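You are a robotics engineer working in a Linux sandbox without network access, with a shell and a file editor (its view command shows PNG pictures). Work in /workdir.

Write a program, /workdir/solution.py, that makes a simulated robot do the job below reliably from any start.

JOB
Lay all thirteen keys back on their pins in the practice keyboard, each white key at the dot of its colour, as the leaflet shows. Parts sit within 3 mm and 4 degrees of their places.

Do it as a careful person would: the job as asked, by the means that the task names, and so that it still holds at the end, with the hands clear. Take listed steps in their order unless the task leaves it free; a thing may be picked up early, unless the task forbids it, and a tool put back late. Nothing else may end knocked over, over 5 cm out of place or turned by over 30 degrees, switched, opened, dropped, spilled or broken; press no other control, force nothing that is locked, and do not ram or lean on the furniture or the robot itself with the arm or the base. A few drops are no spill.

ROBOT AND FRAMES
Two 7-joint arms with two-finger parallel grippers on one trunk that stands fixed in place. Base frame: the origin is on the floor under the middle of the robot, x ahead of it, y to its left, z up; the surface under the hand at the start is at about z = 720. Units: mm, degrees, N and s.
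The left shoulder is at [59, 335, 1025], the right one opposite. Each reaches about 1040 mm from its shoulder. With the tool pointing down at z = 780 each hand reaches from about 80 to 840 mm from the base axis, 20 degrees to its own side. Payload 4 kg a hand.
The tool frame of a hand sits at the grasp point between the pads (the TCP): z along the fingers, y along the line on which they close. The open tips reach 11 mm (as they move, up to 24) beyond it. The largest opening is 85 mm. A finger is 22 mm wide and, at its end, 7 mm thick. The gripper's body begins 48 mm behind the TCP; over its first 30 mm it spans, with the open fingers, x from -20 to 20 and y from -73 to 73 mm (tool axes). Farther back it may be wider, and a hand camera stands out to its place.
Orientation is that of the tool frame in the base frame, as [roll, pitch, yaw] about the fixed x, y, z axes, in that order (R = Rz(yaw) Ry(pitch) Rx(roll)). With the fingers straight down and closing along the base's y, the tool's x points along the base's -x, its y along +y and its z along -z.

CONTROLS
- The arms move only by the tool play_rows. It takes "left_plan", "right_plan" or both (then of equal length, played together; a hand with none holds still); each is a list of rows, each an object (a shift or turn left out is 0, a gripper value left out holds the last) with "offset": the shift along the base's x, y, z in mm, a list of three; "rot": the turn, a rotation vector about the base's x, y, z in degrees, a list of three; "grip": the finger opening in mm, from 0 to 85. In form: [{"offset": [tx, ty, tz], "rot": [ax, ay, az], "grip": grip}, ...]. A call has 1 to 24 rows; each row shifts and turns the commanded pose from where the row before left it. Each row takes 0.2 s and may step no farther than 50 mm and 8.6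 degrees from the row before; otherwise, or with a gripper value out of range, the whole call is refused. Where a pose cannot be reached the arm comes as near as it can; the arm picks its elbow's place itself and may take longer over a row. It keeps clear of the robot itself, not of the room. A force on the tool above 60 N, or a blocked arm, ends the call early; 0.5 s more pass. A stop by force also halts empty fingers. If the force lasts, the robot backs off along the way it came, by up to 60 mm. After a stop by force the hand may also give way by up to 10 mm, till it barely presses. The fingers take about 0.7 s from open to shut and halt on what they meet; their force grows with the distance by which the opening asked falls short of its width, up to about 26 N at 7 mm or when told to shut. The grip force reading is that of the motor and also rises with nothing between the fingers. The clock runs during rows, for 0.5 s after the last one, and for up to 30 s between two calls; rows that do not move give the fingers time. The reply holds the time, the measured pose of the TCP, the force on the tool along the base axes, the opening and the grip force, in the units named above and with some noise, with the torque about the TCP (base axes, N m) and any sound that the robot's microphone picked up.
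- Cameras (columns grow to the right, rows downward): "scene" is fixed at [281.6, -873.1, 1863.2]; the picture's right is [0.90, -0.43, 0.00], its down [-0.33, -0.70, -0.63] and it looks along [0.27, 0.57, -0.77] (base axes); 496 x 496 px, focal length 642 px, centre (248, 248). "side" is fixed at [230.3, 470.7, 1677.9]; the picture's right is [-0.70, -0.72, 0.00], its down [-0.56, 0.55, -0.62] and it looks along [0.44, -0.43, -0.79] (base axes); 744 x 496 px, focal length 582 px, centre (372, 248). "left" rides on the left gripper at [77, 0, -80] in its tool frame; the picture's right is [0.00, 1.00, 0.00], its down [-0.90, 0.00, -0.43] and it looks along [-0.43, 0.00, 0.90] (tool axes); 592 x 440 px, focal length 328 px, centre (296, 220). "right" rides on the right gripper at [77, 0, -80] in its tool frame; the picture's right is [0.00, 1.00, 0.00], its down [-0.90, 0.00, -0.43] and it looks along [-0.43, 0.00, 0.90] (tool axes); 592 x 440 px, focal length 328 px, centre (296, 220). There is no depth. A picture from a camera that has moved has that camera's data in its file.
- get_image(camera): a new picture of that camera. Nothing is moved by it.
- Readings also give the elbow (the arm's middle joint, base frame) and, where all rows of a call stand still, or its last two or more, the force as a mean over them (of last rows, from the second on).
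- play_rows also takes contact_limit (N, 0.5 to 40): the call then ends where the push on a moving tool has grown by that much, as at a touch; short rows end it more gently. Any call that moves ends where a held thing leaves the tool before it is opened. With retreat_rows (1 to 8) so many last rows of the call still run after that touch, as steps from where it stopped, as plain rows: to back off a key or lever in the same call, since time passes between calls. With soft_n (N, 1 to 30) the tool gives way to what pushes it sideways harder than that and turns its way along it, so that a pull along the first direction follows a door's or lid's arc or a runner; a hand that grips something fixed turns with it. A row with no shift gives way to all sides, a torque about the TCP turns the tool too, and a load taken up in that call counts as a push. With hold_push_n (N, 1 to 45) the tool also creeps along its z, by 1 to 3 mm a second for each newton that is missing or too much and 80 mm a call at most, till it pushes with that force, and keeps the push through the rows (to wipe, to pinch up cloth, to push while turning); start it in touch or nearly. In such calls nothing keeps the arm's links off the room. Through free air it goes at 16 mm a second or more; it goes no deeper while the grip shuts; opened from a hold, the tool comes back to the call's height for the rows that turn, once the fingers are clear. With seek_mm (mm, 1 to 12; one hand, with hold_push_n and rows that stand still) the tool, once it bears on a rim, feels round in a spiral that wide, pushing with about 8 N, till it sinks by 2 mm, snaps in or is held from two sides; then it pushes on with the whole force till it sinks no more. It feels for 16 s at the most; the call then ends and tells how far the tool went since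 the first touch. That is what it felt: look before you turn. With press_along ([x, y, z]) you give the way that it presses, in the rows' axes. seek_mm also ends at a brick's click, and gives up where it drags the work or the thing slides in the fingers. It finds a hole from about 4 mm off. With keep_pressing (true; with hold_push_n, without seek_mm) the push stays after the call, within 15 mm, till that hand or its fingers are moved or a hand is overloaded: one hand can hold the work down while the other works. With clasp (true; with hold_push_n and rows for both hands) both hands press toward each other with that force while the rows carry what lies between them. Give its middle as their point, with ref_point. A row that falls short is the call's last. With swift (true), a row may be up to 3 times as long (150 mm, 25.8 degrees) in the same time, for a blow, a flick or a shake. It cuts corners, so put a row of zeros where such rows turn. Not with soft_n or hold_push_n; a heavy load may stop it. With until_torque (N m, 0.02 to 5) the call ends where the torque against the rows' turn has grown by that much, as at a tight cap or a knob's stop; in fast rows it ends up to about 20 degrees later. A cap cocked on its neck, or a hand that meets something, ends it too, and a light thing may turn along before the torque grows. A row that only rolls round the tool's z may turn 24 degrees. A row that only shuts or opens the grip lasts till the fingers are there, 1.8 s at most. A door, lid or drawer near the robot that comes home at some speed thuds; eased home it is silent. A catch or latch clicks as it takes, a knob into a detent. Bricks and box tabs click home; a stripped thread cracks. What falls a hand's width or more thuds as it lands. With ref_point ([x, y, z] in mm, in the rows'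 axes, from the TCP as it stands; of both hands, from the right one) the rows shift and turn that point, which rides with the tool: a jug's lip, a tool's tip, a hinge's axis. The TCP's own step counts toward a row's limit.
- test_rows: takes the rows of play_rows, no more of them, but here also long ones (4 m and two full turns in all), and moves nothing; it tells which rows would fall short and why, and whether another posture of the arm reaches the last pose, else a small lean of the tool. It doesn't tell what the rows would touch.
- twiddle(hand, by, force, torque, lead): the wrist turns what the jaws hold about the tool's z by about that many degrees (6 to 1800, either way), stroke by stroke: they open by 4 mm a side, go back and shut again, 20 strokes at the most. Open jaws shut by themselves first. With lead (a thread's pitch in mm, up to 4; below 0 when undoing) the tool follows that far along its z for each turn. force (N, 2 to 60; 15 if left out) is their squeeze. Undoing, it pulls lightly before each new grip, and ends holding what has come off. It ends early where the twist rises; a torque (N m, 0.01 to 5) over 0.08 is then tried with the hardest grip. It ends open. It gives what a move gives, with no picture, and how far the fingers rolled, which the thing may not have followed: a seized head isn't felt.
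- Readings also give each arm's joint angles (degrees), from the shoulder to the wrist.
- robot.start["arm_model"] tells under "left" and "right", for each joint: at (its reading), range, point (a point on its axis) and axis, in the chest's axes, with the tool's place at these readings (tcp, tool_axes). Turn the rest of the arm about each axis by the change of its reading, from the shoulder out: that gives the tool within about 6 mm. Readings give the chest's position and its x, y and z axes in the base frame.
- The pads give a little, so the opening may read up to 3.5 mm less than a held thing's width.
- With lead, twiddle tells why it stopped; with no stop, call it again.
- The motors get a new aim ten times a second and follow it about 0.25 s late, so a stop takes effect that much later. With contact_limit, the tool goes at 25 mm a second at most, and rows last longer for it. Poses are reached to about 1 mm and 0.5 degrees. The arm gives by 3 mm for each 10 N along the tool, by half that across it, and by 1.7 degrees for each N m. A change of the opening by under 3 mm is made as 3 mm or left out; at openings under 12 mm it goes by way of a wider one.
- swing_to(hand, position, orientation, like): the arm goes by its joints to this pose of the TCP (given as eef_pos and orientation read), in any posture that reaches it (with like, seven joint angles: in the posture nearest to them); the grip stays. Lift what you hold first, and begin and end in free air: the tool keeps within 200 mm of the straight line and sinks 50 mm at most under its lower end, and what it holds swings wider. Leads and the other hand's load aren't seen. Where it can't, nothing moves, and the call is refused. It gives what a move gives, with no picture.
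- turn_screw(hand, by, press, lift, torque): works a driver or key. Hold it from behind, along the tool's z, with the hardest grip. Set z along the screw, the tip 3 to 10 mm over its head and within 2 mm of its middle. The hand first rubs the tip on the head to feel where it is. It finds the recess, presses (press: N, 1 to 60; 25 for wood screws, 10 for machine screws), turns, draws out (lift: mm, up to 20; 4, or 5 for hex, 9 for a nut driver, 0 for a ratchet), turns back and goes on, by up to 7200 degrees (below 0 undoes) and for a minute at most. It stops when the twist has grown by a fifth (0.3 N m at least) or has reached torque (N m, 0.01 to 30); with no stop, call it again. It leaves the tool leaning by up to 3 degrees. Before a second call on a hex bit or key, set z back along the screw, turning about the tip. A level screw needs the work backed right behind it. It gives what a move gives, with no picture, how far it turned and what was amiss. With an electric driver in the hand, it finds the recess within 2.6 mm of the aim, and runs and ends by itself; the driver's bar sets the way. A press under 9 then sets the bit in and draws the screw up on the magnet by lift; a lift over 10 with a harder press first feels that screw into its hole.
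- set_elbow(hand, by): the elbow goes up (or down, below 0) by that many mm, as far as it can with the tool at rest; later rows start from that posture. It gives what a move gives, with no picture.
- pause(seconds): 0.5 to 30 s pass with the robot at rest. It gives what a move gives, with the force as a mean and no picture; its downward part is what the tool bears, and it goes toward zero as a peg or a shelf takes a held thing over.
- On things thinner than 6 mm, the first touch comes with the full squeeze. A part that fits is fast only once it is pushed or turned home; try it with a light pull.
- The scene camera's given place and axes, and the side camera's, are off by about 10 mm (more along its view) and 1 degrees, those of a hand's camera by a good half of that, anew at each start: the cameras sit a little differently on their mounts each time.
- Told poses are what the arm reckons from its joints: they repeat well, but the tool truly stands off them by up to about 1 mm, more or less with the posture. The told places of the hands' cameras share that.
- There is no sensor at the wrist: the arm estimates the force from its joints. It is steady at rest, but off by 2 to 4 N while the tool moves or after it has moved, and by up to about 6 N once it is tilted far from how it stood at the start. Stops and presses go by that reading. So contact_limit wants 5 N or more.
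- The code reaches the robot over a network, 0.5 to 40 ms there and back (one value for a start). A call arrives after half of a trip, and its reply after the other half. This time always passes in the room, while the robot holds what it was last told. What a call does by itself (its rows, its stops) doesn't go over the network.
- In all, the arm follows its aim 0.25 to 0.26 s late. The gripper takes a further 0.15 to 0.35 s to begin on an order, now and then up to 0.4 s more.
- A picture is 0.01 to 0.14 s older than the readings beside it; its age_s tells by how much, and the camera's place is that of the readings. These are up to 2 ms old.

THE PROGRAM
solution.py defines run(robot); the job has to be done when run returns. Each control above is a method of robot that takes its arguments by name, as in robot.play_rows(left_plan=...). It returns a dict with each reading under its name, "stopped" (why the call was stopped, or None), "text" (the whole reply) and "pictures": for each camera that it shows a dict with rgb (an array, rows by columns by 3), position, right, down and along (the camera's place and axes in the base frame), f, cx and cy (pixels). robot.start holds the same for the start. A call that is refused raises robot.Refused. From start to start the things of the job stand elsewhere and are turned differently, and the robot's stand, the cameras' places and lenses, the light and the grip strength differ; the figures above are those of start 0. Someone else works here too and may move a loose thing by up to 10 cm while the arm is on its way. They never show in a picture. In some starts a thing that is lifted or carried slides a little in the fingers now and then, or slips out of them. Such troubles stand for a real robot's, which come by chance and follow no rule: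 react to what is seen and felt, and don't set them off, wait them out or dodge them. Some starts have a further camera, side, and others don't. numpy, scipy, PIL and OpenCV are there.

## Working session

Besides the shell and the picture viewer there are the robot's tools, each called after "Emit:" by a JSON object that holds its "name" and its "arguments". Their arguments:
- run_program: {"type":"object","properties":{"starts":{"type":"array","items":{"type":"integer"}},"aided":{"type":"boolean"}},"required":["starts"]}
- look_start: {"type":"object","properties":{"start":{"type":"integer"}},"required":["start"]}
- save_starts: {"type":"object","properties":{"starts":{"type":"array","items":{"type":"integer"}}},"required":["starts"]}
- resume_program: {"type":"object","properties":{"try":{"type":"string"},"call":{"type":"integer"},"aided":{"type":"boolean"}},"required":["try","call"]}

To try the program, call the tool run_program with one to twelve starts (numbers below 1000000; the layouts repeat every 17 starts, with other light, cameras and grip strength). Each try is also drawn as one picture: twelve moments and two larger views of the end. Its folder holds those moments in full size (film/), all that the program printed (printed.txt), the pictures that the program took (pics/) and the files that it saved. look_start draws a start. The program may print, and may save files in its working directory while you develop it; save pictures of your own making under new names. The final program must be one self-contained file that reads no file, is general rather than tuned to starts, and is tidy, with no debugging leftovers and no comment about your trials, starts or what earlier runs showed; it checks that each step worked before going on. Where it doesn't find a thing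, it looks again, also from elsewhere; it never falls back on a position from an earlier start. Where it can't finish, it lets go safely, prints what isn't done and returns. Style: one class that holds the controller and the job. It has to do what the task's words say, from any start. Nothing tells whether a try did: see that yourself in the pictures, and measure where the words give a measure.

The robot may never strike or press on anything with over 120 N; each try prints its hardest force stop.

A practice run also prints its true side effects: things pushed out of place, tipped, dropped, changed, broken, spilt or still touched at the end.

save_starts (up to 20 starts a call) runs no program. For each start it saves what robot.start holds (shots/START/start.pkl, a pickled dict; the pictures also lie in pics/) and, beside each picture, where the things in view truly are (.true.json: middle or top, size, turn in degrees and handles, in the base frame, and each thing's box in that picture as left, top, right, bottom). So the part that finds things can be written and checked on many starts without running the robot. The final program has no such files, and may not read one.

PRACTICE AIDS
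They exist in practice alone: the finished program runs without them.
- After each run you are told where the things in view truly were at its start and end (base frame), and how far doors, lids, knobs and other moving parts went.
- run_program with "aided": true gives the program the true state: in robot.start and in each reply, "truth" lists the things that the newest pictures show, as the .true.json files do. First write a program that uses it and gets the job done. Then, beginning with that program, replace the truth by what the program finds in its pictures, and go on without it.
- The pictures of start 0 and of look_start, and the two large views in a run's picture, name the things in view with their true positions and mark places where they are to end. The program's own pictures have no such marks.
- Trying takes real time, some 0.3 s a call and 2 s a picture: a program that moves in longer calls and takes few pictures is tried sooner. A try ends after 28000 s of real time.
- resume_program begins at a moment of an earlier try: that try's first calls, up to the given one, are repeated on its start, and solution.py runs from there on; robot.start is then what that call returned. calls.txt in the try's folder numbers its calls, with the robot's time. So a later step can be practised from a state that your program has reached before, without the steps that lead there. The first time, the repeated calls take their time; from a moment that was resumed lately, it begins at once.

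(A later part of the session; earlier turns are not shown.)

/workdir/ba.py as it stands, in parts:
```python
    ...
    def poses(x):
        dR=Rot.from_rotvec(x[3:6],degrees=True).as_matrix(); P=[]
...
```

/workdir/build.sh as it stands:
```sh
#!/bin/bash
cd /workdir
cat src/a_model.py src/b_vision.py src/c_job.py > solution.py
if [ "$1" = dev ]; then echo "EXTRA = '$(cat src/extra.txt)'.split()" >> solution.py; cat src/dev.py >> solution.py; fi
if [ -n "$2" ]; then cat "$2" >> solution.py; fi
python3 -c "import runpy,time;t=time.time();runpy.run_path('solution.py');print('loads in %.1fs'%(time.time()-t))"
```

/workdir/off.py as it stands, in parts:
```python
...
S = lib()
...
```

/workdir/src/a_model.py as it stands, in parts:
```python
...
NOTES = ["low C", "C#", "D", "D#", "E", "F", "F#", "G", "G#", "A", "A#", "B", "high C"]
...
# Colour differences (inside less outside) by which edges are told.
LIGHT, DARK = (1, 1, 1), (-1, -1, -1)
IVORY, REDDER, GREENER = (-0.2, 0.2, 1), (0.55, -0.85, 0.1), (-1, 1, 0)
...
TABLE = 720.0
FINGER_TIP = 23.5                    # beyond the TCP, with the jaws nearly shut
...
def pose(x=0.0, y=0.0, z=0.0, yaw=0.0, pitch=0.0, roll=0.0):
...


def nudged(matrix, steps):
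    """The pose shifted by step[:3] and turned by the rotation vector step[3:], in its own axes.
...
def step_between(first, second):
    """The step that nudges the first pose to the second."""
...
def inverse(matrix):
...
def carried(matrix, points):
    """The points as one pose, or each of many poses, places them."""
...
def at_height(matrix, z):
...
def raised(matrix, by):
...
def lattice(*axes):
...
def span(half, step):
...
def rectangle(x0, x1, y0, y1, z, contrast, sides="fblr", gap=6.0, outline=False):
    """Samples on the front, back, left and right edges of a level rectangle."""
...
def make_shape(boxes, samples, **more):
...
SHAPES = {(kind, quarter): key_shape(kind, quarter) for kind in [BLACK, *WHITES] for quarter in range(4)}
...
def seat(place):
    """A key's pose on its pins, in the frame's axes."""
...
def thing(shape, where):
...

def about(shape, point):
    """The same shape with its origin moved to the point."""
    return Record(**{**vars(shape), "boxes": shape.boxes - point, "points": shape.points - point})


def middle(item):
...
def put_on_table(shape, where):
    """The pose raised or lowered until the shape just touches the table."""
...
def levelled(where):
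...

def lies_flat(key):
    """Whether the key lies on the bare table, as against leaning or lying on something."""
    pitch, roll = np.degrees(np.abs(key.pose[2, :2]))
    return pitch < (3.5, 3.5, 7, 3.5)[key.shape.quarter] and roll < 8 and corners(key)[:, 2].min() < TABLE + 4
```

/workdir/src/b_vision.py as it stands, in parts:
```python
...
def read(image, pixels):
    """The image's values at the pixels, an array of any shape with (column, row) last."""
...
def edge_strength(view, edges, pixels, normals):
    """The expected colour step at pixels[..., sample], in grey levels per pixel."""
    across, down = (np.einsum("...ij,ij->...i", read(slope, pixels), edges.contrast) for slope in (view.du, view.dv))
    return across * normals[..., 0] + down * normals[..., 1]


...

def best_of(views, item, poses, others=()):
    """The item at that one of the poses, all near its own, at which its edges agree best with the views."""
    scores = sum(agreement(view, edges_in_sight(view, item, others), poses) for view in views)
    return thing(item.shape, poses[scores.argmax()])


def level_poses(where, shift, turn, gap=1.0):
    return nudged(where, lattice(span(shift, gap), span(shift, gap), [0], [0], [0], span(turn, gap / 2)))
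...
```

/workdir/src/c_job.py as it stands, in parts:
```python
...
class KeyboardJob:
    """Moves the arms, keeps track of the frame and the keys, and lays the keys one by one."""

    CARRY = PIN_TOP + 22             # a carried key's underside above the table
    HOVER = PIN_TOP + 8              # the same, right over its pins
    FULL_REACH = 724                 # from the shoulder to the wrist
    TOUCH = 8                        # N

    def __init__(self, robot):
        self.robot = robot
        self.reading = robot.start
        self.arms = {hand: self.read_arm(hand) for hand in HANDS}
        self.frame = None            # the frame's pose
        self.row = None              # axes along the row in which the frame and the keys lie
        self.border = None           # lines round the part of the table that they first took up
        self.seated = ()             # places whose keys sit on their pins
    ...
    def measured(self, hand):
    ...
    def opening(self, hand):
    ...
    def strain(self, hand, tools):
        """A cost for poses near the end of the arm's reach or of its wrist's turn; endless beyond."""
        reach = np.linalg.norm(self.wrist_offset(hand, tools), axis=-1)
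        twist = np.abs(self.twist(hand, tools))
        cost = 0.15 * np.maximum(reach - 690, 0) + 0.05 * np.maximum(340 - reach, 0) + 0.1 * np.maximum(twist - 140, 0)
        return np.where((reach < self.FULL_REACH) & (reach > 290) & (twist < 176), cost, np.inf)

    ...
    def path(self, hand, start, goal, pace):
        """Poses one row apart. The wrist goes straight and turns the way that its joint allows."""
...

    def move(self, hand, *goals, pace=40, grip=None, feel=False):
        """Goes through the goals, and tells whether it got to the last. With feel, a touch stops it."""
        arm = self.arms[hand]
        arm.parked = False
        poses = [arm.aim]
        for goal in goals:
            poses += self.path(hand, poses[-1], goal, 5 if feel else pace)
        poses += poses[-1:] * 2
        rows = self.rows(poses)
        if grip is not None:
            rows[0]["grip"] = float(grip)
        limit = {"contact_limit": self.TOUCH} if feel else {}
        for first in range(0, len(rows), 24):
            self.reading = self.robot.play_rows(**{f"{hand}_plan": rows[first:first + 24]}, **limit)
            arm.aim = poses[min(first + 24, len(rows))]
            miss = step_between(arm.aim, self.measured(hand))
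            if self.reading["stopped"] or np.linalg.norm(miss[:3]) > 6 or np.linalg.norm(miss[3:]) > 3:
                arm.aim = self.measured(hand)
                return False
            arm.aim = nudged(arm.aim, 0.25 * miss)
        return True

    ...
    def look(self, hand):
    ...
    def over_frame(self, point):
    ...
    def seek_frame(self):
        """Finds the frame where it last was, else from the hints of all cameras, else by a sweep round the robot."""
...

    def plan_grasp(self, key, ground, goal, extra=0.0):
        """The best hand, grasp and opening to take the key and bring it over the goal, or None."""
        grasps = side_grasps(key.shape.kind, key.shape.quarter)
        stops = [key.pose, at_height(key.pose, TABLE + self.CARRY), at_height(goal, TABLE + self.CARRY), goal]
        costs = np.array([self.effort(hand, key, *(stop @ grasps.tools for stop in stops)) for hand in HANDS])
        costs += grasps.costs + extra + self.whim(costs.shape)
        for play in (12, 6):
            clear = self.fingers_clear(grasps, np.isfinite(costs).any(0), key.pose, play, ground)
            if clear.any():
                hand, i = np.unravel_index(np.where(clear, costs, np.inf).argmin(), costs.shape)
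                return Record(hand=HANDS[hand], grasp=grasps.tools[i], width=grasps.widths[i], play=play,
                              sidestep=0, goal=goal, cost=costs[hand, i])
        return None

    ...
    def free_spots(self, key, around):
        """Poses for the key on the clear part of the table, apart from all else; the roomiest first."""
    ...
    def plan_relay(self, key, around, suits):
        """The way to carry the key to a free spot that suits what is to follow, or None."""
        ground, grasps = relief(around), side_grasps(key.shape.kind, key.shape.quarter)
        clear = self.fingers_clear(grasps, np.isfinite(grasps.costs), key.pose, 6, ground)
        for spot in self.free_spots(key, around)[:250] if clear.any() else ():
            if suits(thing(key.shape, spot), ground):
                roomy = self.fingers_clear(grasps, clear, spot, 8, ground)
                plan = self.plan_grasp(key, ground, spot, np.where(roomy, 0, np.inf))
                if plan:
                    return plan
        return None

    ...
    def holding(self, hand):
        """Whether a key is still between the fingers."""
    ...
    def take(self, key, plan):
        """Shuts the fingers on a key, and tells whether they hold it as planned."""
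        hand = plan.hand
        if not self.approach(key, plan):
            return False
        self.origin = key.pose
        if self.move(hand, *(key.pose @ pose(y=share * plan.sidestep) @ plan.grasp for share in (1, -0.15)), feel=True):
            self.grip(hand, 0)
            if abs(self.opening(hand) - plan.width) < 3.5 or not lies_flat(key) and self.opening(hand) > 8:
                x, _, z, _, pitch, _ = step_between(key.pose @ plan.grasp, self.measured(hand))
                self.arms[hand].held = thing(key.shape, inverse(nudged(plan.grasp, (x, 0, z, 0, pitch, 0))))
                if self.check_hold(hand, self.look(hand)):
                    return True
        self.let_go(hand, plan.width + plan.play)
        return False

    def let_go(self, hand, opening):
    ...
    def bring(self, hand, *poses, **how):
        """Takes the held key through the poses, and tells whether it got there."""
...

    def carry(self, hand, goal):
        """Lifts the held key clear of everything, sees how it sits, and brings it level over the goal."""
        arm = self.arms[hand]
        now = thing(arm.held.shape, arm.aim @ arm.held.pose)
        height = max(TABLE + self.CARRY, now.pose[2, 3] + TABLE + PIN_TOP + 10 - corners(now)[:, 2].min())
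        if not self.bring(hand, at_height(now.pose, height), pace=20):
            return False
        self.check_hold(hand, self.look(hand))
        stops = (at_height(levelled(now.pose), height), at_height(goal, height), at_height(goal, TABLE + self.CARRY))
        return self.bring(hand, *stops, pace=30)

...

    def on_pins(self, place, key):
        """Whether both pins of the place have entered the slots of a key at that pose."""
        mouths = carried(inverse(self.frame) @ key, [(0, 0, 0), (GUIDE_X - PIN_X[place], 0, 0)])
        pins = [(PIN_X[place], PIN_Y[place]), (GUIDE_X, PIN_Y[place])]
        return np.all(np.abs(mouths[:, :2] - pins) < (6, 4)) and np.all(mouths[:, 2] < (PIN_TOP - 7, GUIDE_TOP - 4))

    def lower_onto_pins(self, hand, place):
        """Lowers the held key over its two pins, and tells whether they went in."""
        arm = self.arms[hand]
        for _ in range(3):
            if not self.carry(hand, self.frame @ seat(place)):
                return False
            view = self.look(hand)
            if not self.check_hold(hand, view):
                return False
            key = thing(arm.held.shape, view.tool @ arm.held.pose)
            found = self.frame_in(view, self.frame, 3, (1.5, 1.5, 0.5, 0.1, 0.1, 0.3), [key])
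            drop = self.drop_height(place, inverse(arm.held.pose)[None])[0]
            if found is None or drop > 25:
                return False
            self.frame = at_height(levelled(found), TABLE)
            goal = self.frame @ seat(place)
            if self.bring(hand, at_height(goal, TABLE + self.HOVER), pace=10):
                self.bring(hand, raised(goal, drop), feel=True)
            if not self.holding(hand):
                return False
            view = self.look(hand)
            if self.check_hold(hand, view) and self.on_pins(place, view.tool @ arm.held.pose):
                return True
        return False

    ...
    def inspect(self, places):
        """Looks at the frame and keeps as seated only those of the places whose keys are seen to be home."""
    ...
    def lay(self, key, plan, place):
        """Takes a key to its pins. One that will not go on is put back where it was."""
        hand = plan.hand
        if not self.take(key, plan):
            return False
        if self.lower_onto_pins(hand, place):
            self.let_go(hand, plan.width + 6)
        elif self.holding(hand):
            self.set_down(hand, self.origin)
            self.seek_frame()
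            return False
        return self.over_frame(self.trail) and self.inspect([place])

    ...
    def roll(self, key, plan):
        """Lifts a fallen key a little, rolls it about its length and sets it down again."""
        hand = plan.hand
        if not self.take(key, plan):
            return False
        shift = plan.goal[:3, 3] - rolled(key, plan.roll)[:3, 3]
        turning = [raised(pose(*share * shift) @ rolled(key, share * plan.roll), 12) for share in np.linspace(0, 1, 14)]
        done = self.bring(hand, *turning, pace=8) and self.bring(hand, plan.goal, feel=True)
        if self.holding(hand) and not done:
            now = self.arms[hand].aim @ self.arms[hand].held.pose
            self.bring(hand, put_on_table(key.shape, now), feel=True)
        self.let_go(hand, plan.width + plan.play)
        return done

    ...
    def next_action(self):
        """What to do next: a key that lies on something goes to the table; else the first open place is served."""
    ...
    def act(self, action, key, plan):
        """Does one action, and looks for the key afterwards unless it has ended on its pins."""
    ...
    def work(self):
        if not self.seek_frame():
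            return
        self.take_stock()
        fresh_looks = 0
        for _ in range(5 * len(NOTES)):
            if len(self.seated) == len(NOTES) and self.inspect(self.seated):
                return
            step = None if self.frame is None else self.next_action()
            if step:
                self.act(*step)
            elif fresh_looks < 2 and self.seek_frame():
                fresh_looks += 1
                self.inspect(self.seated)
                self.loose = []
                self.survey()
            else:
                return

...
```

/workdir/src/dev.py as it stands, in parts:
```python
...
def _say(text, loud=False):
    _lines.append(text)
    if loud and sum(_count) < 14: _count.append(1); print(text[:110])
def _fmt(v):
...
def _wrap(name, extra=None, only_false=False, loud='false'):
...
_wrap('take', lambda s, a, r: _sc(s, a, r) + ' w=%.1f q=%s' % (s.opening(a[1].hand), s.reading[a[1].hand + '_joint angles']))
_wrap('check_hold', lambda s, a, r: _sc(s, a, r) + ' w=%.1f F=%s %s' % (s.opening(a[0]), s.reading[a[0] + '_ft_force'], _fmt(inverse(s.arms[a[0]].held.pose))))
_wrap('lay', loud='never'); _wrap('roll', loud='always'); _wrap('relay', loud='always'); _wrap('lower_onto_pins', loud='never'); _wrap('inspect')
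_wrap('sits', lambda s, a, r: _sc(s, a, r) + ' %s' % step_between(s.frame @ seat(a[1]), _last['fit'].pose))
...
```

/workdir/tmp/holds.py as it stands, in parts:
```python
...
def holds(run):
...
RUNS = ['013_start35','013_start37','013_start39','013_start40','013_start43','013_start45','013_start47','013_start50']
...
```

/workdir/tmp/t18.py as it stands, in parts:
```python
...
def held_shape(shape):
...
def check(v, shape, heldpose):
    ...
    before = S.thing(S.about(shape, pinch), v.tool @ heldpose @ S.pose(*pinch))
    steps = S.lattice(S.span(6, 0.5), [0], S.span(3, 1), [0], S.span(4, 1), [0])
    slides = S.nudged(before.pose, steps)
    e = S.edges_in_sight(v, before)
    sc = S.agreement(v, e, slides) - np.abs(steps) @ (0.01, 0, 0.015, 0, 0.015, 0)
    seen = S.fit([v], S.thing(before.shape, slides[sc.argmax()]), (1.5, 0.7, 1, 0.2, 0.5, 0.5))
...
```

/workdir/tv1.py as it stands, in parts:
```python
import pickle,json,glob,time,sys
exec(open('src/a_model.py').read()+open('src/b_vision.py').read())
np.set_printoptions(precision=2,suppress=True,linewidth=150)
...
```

```bash
cd /workdir && sed -e 's/S.span(6, 0.5), \[0\], S.span(3, 1), \[0\], S.span(4, 1)/S.span(15, 0.75), [0], S.span(6, 1), [0], S.span(12, 1.5)/' -e 's/(0.01, 0, 0.015, 0, 0.015, 0)/PEN/' -e "s/^rng = /PEN = {'all':(0.005,0,0.012,0,0.012,0), 'b':(0.008,0,0.015,0,0.018,0)}[mode]\nrng = /" tmp/t18.py > tmp/t19.py; time (python3 tmp/t19.py all > tmp/a.txt 2>&1 & python3 tmp/t19.py b > tmp/b.txt 2>&1; wait); cat tmp/a.txt tmp/b.txt
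```

```text
all 202 grip cross [0.76 0.85 0.96] same [0.9  0.92 0.98] cross [0.77 0.84 0.86 0.97] n [ 9.  20.5] err [0.24 0.22 1.31 1.   0.47 3.49]
['40#60 0.77', '37#258 0.78', '40#224 0.84', '45#124 0.84', '45#127 0.84', '43#284 0.84', '43#193 0.85', '39#229 0.85']
small 0.6 accepted 202 err [0.16 0.11 1.11 0.56 0.25 2.64 1.58 0.71 7.59] bad accepted 0
small 0.7 accepted 202 err [0.16 0.11 1.11 0.56 0.25 2.64 1.58 0.71 7.59] bad accepted 0
small 0.8 accepted 200 err [0.16 0.11 1.11 0.56 0.25 2.65 1.58 0.71 7.59] bad accepted 0
big 0.6 accepted 199 err [ 0.87  0.2   4.45  2.56  0.47  9.74  8.23  1.73 23.66] bad accepted 15
big 0.7 accepted 181 err [ 0.79  0.19  4.28  2.35  0.44  9.66  7.43  1.73 22.87] bad accepted 14
big 0.8 accepted 149 err [ 0.71  0.19  4.02  2.17  0.43  8.62  4.43  1.29 15.77] bad accepted 6
b 202 grip cross [0.8  0.86 0.97] same [0.88 0.92 0.98] cross [0.75 0.84 0.85 0.97] n [ 9.  20.5] err [0.18 0.21 0.89 0.85 0.47 2.72]
['40#60 0.75', '37#258 0.78', '37#63 0.81', '43#281 0.83', '40#224 0.84', '45#124 0.84', '45#127 0.84', '45#281 0.84']
small 0.6 accepted 202 err [0.15 0.11 1.1  0.53 0.25 2.48 1.61 0.69 7.59] bad accepted 0
small 0.7 accepted 202 err [0.15 0.11 1.1  0.53 0.25 2.48 1.61 0.69 7.59] bad accepted 0
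small 0.8 accepted 200 err [0.15 0.11 1.07 0.53 0.24 2.48 1.61 0.53 7.59] bad accepted 0
big 0.6 accepted 189 err [ 1.13  0.21  6.07  3.23  0.52 11.45 13.64  1.73 22.87] bad accepted 25
big 0.7 accepted 155 err [ 0.94  0.2   4.7   2.94  0.45 11.1   9.01  1.73 22.87] bad accepted 18
big 0.8 accepted 118 err [ 0.71  0.2   4.11  2.48  0.44  9.4   4.43  1.25 15.77] bad accepted 9
real	0m58.502s
user	1m54.191s
sys	0m1.456s
```

```bash
cd /workdir && rm -rf src_v3 && cp -r src src_v3 && cat > tmp/ed1.py <<'E'
import re
def sub(fn, old, new, count=1):
    s = open(fn).read()
    assert s.count(old) >= 1, (fn, old)
    assert count != 1 or s.count(old) == 1, (fn, old, s.count(old))
    open(fn, 'w').write(s.replace(old, new))
A, B, C = 'src/a_model.py', 'src/b_vision.py', 'src/c_job.py'
E
cat tmp/ed1.py > tmp/ed2.py && cat >> tmp/ed2.py <<'E'
sub(A, 'LIGHT, DARK = (1, 1, 1), (-1, -1, -1)', 'LIGHT, DARK, ANY = (1, 1, 1), (-1, -1, -1), (0, 0, 0)')
sub(A, '''def about(shape, point):
    """The same shape with its origin moved to the point."""
    return Record(**{**vars(shape), "boxes": shape.boxes - point, "points": shape.points - point})
''', '''def held_shape(shape, pinch):
    """A key in the fingers, with its origin where they pinch it.

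    Anything may show behind it and through its slots, so any colour step counts as an edge.
    """
    (x0, y0, z0), (x1, y1, z1) = shape.boxes[-1]
    samples = np.vstack([np.c_[shape.points, shape.inward, np.zeros((len(shape.points), 4))],
                         rectangle(x0, x1, y0, y1, z1, ANY, gap=2.5), rectangle(x0, x1, y0, y1, z0, ANY, "fb", 2.5)])
    samples[:, :3] -= pinch
    return make_shape(shape.boxes - pinch, samples)
''')
sub(B, '''    across, down = (np.einsum("...ij,ij->...i", read(slope, pixels), edges.contrast) for slope in (view.du, view.dv))
    return across * normals[..., 0] + down * normals[..., 1]
''', '''    slopes = [read(slope, pixels) for slope in (view.du, view.dv)]
    if not edges.contrast.any():
        return np.linalg.norm(slopes[0] * normals[..., :1] + slopes[1] * normals[..., 1:], axis=-1) - 1.5
    across, down = (np.einsum("...ij,ij->...i", slope, edges.contrast) for slope in slopes)
    return across * normals[..., 0] + down * normals[..., 1]
''')
sub(B, '''def best_of(views, item, poses, others=()):''', '''def best_of(views, item, poses, others=(), costs=0):''')
sub(B, '''    return thing(item.shape, poses[scores.argmax()])


def level_poses''', '''    return thing(item.shape, poses[np.argmax(scores - costs)])


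def level_poses''')

sub(C, '''    TOUCH = 8                        # N
''', '''    TOUCH, TUG = 8, 6                # N: the push that ends a lowering, the pull that ends a lift
''')
sub(C, '''    def move(self, hand, *goals, pace=40, grip=None, feel=False):
        """Goes through the goals, and tells whether it got to the last. With feel, a touch stops it."""''',
'''    def move(self, hand, *goals, pace=40, grip=None, feel=0):
        """Goes through the goals, and tells whether it got to the last. With feel, a force of that size stops it."""''')
sub(C, '{"contact_limit": self.TOUCH} if feel', '{"contact_limit": feel} if feel')
sub(C, 'feel=True', 'feel=self.TOUCH', 0)
sub(C, 'cost = 0.15 * np.maximum(reach - 690, 0)', 'cost = 0.25 * np.maximum(reach - 690, 0)')
sub(C, 'stops = [key.pose, at_height(key.pose, TABLE + self.CARRY), at_height(goal, TABLE + self.CARRY), goal]',
       'stops = [key.pose, self.lifted(key), at_height(goal, TABLE + self.CARRY), goal]')
sub(C, '''    def plan_grasp(self, key, ground, goal, extra=0.0):''', '''    def lifted(self, key):
        """The level pose over the key that clears everything and lets no part of it sink."""
        return at_height(levelled(key.pose), max(TABLE + self.CARRY, underside_top(key) + 10))

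    def plan_grasp(self, key, ground, goal, extra=0.0):''')
sub(A, '''def lies_flat(key):''', '''def underside_top(key):
    return carried(key.pose, key.shape.footprint)[:, 2].max()


def lies_flat(key):''')
sub(C, '''        for spot in self.free_spots(key, around)[:250] if clear.any() else ():
            if suits(thing(key.shape, spot), ground):
''', '''        spots = self.free_spots(key, around)[:250] if clear.any() else ()
        for errors, spot in product(((0, -3, 3), (0,)), spots):
            if all(suits(thing(key.shape, spot @ pose(y=error)), ground) for error in errors):
''')
sub(C, '''                if self.check_hold(hand, self.look(hand)):
                    return True
''', '''                if self.check_hold(hand, self.look(hand)) or not lies_flat(key):
                    return True
''')
s = open(C).read()
a, b = s.index('    def carry(self, hand, goal):'), s.index('    def on_pins(self')
s = s[:a] + '''    def in_hand(self, hand):
        arm = self.arms[hand]
        return thing(arm.held.shape, arm.aim @ arm.held.pose)

    def lift(self, hand):
        """Lifts the held key clear, its lower end first. Off the frame it goes by feel, since a pin may catch."""
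        key = self.in_hand(hand)
        stops = [] if lies_flat(key) else [at_height(levelled(key.pose), underside_top(key))]
        return self.bring(hand, *stops, self.lifted(key), pace=20, feel=self.TUG * self.over_frame(middle(key)))

    def carry(self, hand, goal):
        """Brings the lifted key over the goal."""
        heights = (self.in_hand(hand).pose[2, 3], TABLE + self.CARRY)
        return self.bring(hand, *(at_height(goal, height) for height in heights), pace=30)

    def check_hold(self, hand, view):
        """Measures how far the key has slid in the fingers. False if it has tipped, or is not to be seen there."""
        held = self.arms[hand].held
        pinch = carried(inverse(held.pose), (0, 0, FINGER_TIP - 6))
        key = thing(held_shape(held.shape, pinch), view.tool @ held.pose @ pose(*pinch))
        slides = lattice(span(15, 0.75), [0], span(6, 1), [0], span(12, 1.5), [0])
        seen = best_of([view], key, nudged(key.pose, slides), costs=np.abs(slides) @ (5, 0, 12, 0, 12, 0) / 1000)
        seen = fit([view], seen, (1.5, 0.7, 1, 0.2, 0.5, 0.5))
        if seen.score < 0.7:
            return seen.count < 15
        # One view tells the pitch too roughly to steer by, so the hand keeps its lean.
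        slide = step_between(key.pose, seen.pose)
        held.pose = nudged(held.pose @ pose(*pinch), slide * (1, 1, 1, 1, 0, 1)) @ pose(*-pinch)
        return abs(slide[4]) < 5

    def lower(self, hand, spot):
        """Lowers the held key at the spot until it touches."""
        self.bring(hand, put_on_table(self.arms[hand].held.shape, spot), feel=self.TOUCH)

    def set_down(self, hand, spot):
        """Puts the held key on the table at the spot or, if it can't get there, down where it is."""
        width = self.opening(hand)
        arrived = self.lift(hand) and self.carry(hand, spot) and self.bring(hand, raised(spot, 40), pace=20)
        if self.holding(hand):
            self.lower(hand, spot if arrived else self.in_hand(hand).pose)
        self.let_go(hand, width + 8)
        return arrived

''' + s[b:]
open(C, 'w').write(s)
sub(C, '''            if not self.carry(hand, self.frame @ seat(place)):
                return False
            view = self.look(hand)
''', '''            if not (self.lift(hand) and self.check_hold(hand, self.look(hand))
                    and self.carry(hand, self.frame @ seat(place))):
                return False
            view = self.look(hand)
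''')
sub(C, '''        if not self.take(key, plan):
            return False
        self.set_down(plan.hand, plan.goal)
        return True
''', '''        if not self.take(key, plan):
            return False
        done = self.set_down(plan.hand, plan.goal)
        if not lies_flat(key):
            self.seek_frame()
        return done
''')
sub(C, '''            now = self.arms[hand].aim @ self.arms[hand].held.pose
            self.bring(hand, put_on_table(key.shape, now), feel=self.TOUCH)
''', '''            self.lower(hand, self.in_hand(hand).pose)
''')
sub(C, '''            step = None if self.frame is None else self.next_action()
            if step:
                self.act(*step)
            elif fresh_looks < 2 and self.seek_frame():
                fresh_looks += 1
                self.inspect(self.seated)
                self.loose = []
''', '''            step = self.next_action() if self.frame is not None and self.failures < 10 else None
            if step:
                self.act(*step)
            elif fresh_looks < 2 and self.seek_frame():
                fresh_looks += 1
                self.inspect(range(len(NOTES)))
                self.loose, self.failures = [], self.failures // 2
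''')
E
python3 tmp/ed2.py && cat > tmp/t20.py <<'E'
import sys; sys.path.insert(0,'/workdir'); sys.path.insert(0,'/workdir/tmp')
from holds import *
from types import SimpleNamespace as R
last={}; f0=S.fit
def fit(*a,**k): last['r']=r=f0(*a,**k); return r
S.fit=fit
job = S.KeyboardJob.__new__(S.KeyboardJob); res=[]
for r in RUNS[int(sys.argv[1])::2]:
  for h in holds(r):
    job.arms={'x':R(held=S.thing(S.SHAPES[h['kind'],h['quarter']], S.inverse(h['looks'][0]['grasp'])))}
    for i,lk in enumerate(h['looks'][:4]):
        p0=job.arms['x'].held.pose
        ok=job.check_hold('x', view(lk['fn'], lk['err'], lk['w']))
        res.append((i, ok, last['r'].score, *np.abs(S.step_between(p0, job.arms['x'].held.pose))))
        if not ok or last['r'].score<0.8 or max(res[-1][3:])>1.6: print(r[-2:], lk['n'], i, h['kind'], h['quarter'], ok, '%.2f'%last['r'].score, np.array(res[-1][3:]))
res=np.array(res)
for i in range(4): A=res[res[:,0]==i]; print(i, len(A), 'ok', A[:,1].sum(), np.percentile(A[:,2],[0,5,50]), A[:,3:].max(0))
E
python3 tmp/t20.py 0 > tmp/a.txt 2>&1 & python3 tmp/t20.py 1 > tmp/b.txt 2>&1; wait; cat tmp/a.txt tmp/b.txt
```

```text
35 79 1 low C 0 True 0.95 [0.56 0.06 1.68 0.03 0.   0.01]
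35 240 1 G 0 True 0.73 [0.3  0.03 0.19 0.   0.   0.03]
43 92 2 black 0 True 0.94 [0.07 0.33 2.17 0.03 0.   0.57]
43 128 0 black 0 True 0.96 [0.38 0.17 1.94 0.01 0.   0.03]
0 55 ok 55.0 [0.93 0.94 0.99] [0.66 0.54 1.94 0.04 0.   0.21]
1 52 ok 52.0 [0.73 0.83 0.94] [0.56 0.7  1.68 0.04 0.   0.41]
2 52 ok 52.0 [0.91 0.92 0.98] [0.53 0.68 2.17 0.04 0.   0.57]
3 52 ok 52.0 [0.94 0.95 0.99] [0.79 0.53 1.31 0.03 0.   0.42]
37 58 1 low C 0 True 0.97 [0.05 0.15 1.88 0.01 0.   0.12]
37 60 2 low C 0 True 0.95 [0.   0.2  2.06 0.   0.   0.06]
37 63 3 low C 0 True 0.97 [0.22 0.17 1.92 0.   0.   0.09]
37 77 1 black 0 True 0.76 [0.07 0.03 0.21 0.01 0.   0.05]
37 140 1 E 0 True 0.78 [0.32 0.09 0.51 0.   0.   0.1 ]
37 221 0 F 3 True 0.79 [0.19 0.13 0.28 0.05 0.   0.09]
37 278 1 G 0 True 0.80 [0.05 0.05 0.48 0.01 0.   0.  ]
37 341 1 black 0 False 0.60 [0. 0. 0. 0. 0. 0.]
40 197 0 G 0 True 1.00 [0.09 0.07 1.68 0.01 0.   0.1 ]
45 100 0 black 0 True 0.98 [0.93 0.16 1.68 0.   0.   0.12]
45 218 1 black 0 True 0.80 [0.07 0.06 0.13 0.01 0.   0.01]
0 56 ok 56.0 [0.79 0.92 0.98] [0.93 0.38 1.68 0.05 0.   0.35]
1 54 ok 53.0 [0.6  0.79 0.91] [0.5  0.76 1.88 0.03 0.   0.53]
2 52 ok 52.0 [0.87 0.9  0.96] [0.42 0.39 2.06 0.03 0.   0.34]
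3 49 ok 49.0 [0.92 0.93 0.98] [0.55 0.56 1.92 0.03 0.   0.37]
```

```bash
cd /workdir && cat tmp/ed1.py > tmp/ed2.py && cat >> tmp/ed2.py <<'E'
sub(C, '''        if seen.score < 0.7:
            return seen.count < 15
        # One view tells the pitch too roughly to steer by, so the hand keeps its lean.
        slide = step_between(key.pose, seen.pose)
        held.pose = nudged(held.pose @ pose(*pinch), slide * (1, 1, 1, 1, 0, 1)) @ pose(*-pinch)
        return abs(slide[4]) < 5
''', '''        if seen.score < 0.65:
            return seen.count < 15
        # One view tells the depth and the pitch too roughly to steer by.
        x, y, depth, _, pitch, yaw = step_between(key.pose, seen.pose)
        held.pose = held.pose @ pose(*pinch) @ pose(x, y, 0, yaw) @ pose(*-pinch)
        return abs(depth) < 5 and abs(pitch) < 5
''')
sub('src/dev.py', "_fmt(inverse(s.arms[a[0]].held.pose))))", "_fmt(inverse(s.arms[a[0]].held.pose))))\n_wrap('lift', lambda s, a, r: 'w=%.1f F=%s' % (s.opening(a[0]), s.reading[a[0] + '_ft_force']), True); _wrap('set_down', loud='false')")
sub('src/dev.py', "sum(_count) < 14", "sum(_count) < 6")
E
python3 tmp/ed2.py; python3 tmp/t20.py 0 > tmp/a.txt 2>&1 & python3 tmp/t20.py 1 > tmp/b.txt 2>&1; wait; cat tmp/a.txt tmp/b.txt
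cat > tmp/inject.py <<'E'

# ---- fault injection (development only): drops a carried key at a random row of the carry
_carry0 = KeyboardJob.carry
_inj = {}
def _carry(self, hand, goal):
    rng = _inj.setdefault('rng', np.random.default_rng(int(abs(self.robot.start['left_eef_pos'][0]) * 10) + SEED))
    if not self.over_frame(goal[:3, 3]) or _inj.get('n', 0) >= MOST or rng.uniform() > RATE:
        return _carry0(self, hand, goal)
    _inj['n'] = _inj.get('n', 0) + 1
    arm = self.arms[hand]
    poses = [arm.aim] + self.path(hand, arm.aim, at_height(goal, TABLE + self.CARRY) @ inverse(arm.held.pose), 30)
    k = min(24, max(1, int(round(len(poses) - 1 - abs(rng.normal(0, SPREAD)) / 30))))
    rows = self.rows(poses[:k + 1])
    rows[max(0, len(rows) - 2)]['grip'] = arm.held.shape.width + 12.0
    self.reading = self.robot.play_rows(**{hand + '_plan': rows})
    self.reading = self.robot.play_rows(**{hand + '_plan': [{'grip': 0.0}, {}, {}]})
    arm.aim = self.measured(hand)
    self.trail = middle(thing(arm.held.shape, arm.aim @ arm.held.pose))
    _say('#%d INJECT drop of %s at %s in the frame, seated %d' % (self.robot.n, arm.held.shape.kind, _fmt(inverse(self.frame) @ arm.aim @ arm.held.pose), len(self.seated)), True)
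    self.holding(hand)
    return False
KeyboardJob.carry = _carry
SEED, MOST, RATE, SPREAD = 0, 3, 0.25, 170
E
./build.sh dev tmp/inject.py
```

```text
35 240 1 G 0 True 0.77 [0.07 0.07 0.   0.   0.   0.06]
0 55 ok 55.0 [0.93 0.94 0.99] [0.66 0.54 0.   0.   0.   0.21]
1 52 ok 52.0 [0.77 0.83 0.94] [0.57 0.65 0.   0.   0.   0.36]
2 52 ok 52.0 [0.91 0.92 0.97] [0.55 0.68 0.   0.   0.   0.54]
3 52 ok 52.0 [0.93 0.94 0.99] [0.71 0.51 0.   0.   0.   0.39]
37 77 1 black 0 True 0.76 [0.07 0.02 0.   0.   0.   0.05]
37 140 1 E 0 True 0.67 [0.21 0.11 0.   0.   0.   0.13]
37 221 0 F 3 True 0.79 [0.19 0.13 0.   0.   0.   0.09]
37 278 1 G 0 True 0.80 [0.05 0.05 0.   0.   0.   0.  ]
37 341 1 black 0 False 0.60 [0. 0. 0. 0. 0. 0.]
45 102 1 black 0 True 0.78 [0.23 0.22 0.   0.   0.   0.29]
45 218 1 black 0 True 0.80 [0.05 0.06 0.   0.   0.   0.01]
0 56 ok 56.0 [0.79 0.92 0.98] [0.93 0.38 0.   0.   0.   0.35]
1 54 ok 53.0 [0.6  0.78 0.91] [0.55 0.76 0.   0.   0.   0.53]
2 52 ok 52.0 [0.87 0.89 0.96] [0.8  0.38 0.   0.   0.   0.34]
3 49 ok 49.0 [0.9  0.92 0.98] [0.73 0.43 0.   0.   0.   0.31]
loads in 0.3s
```

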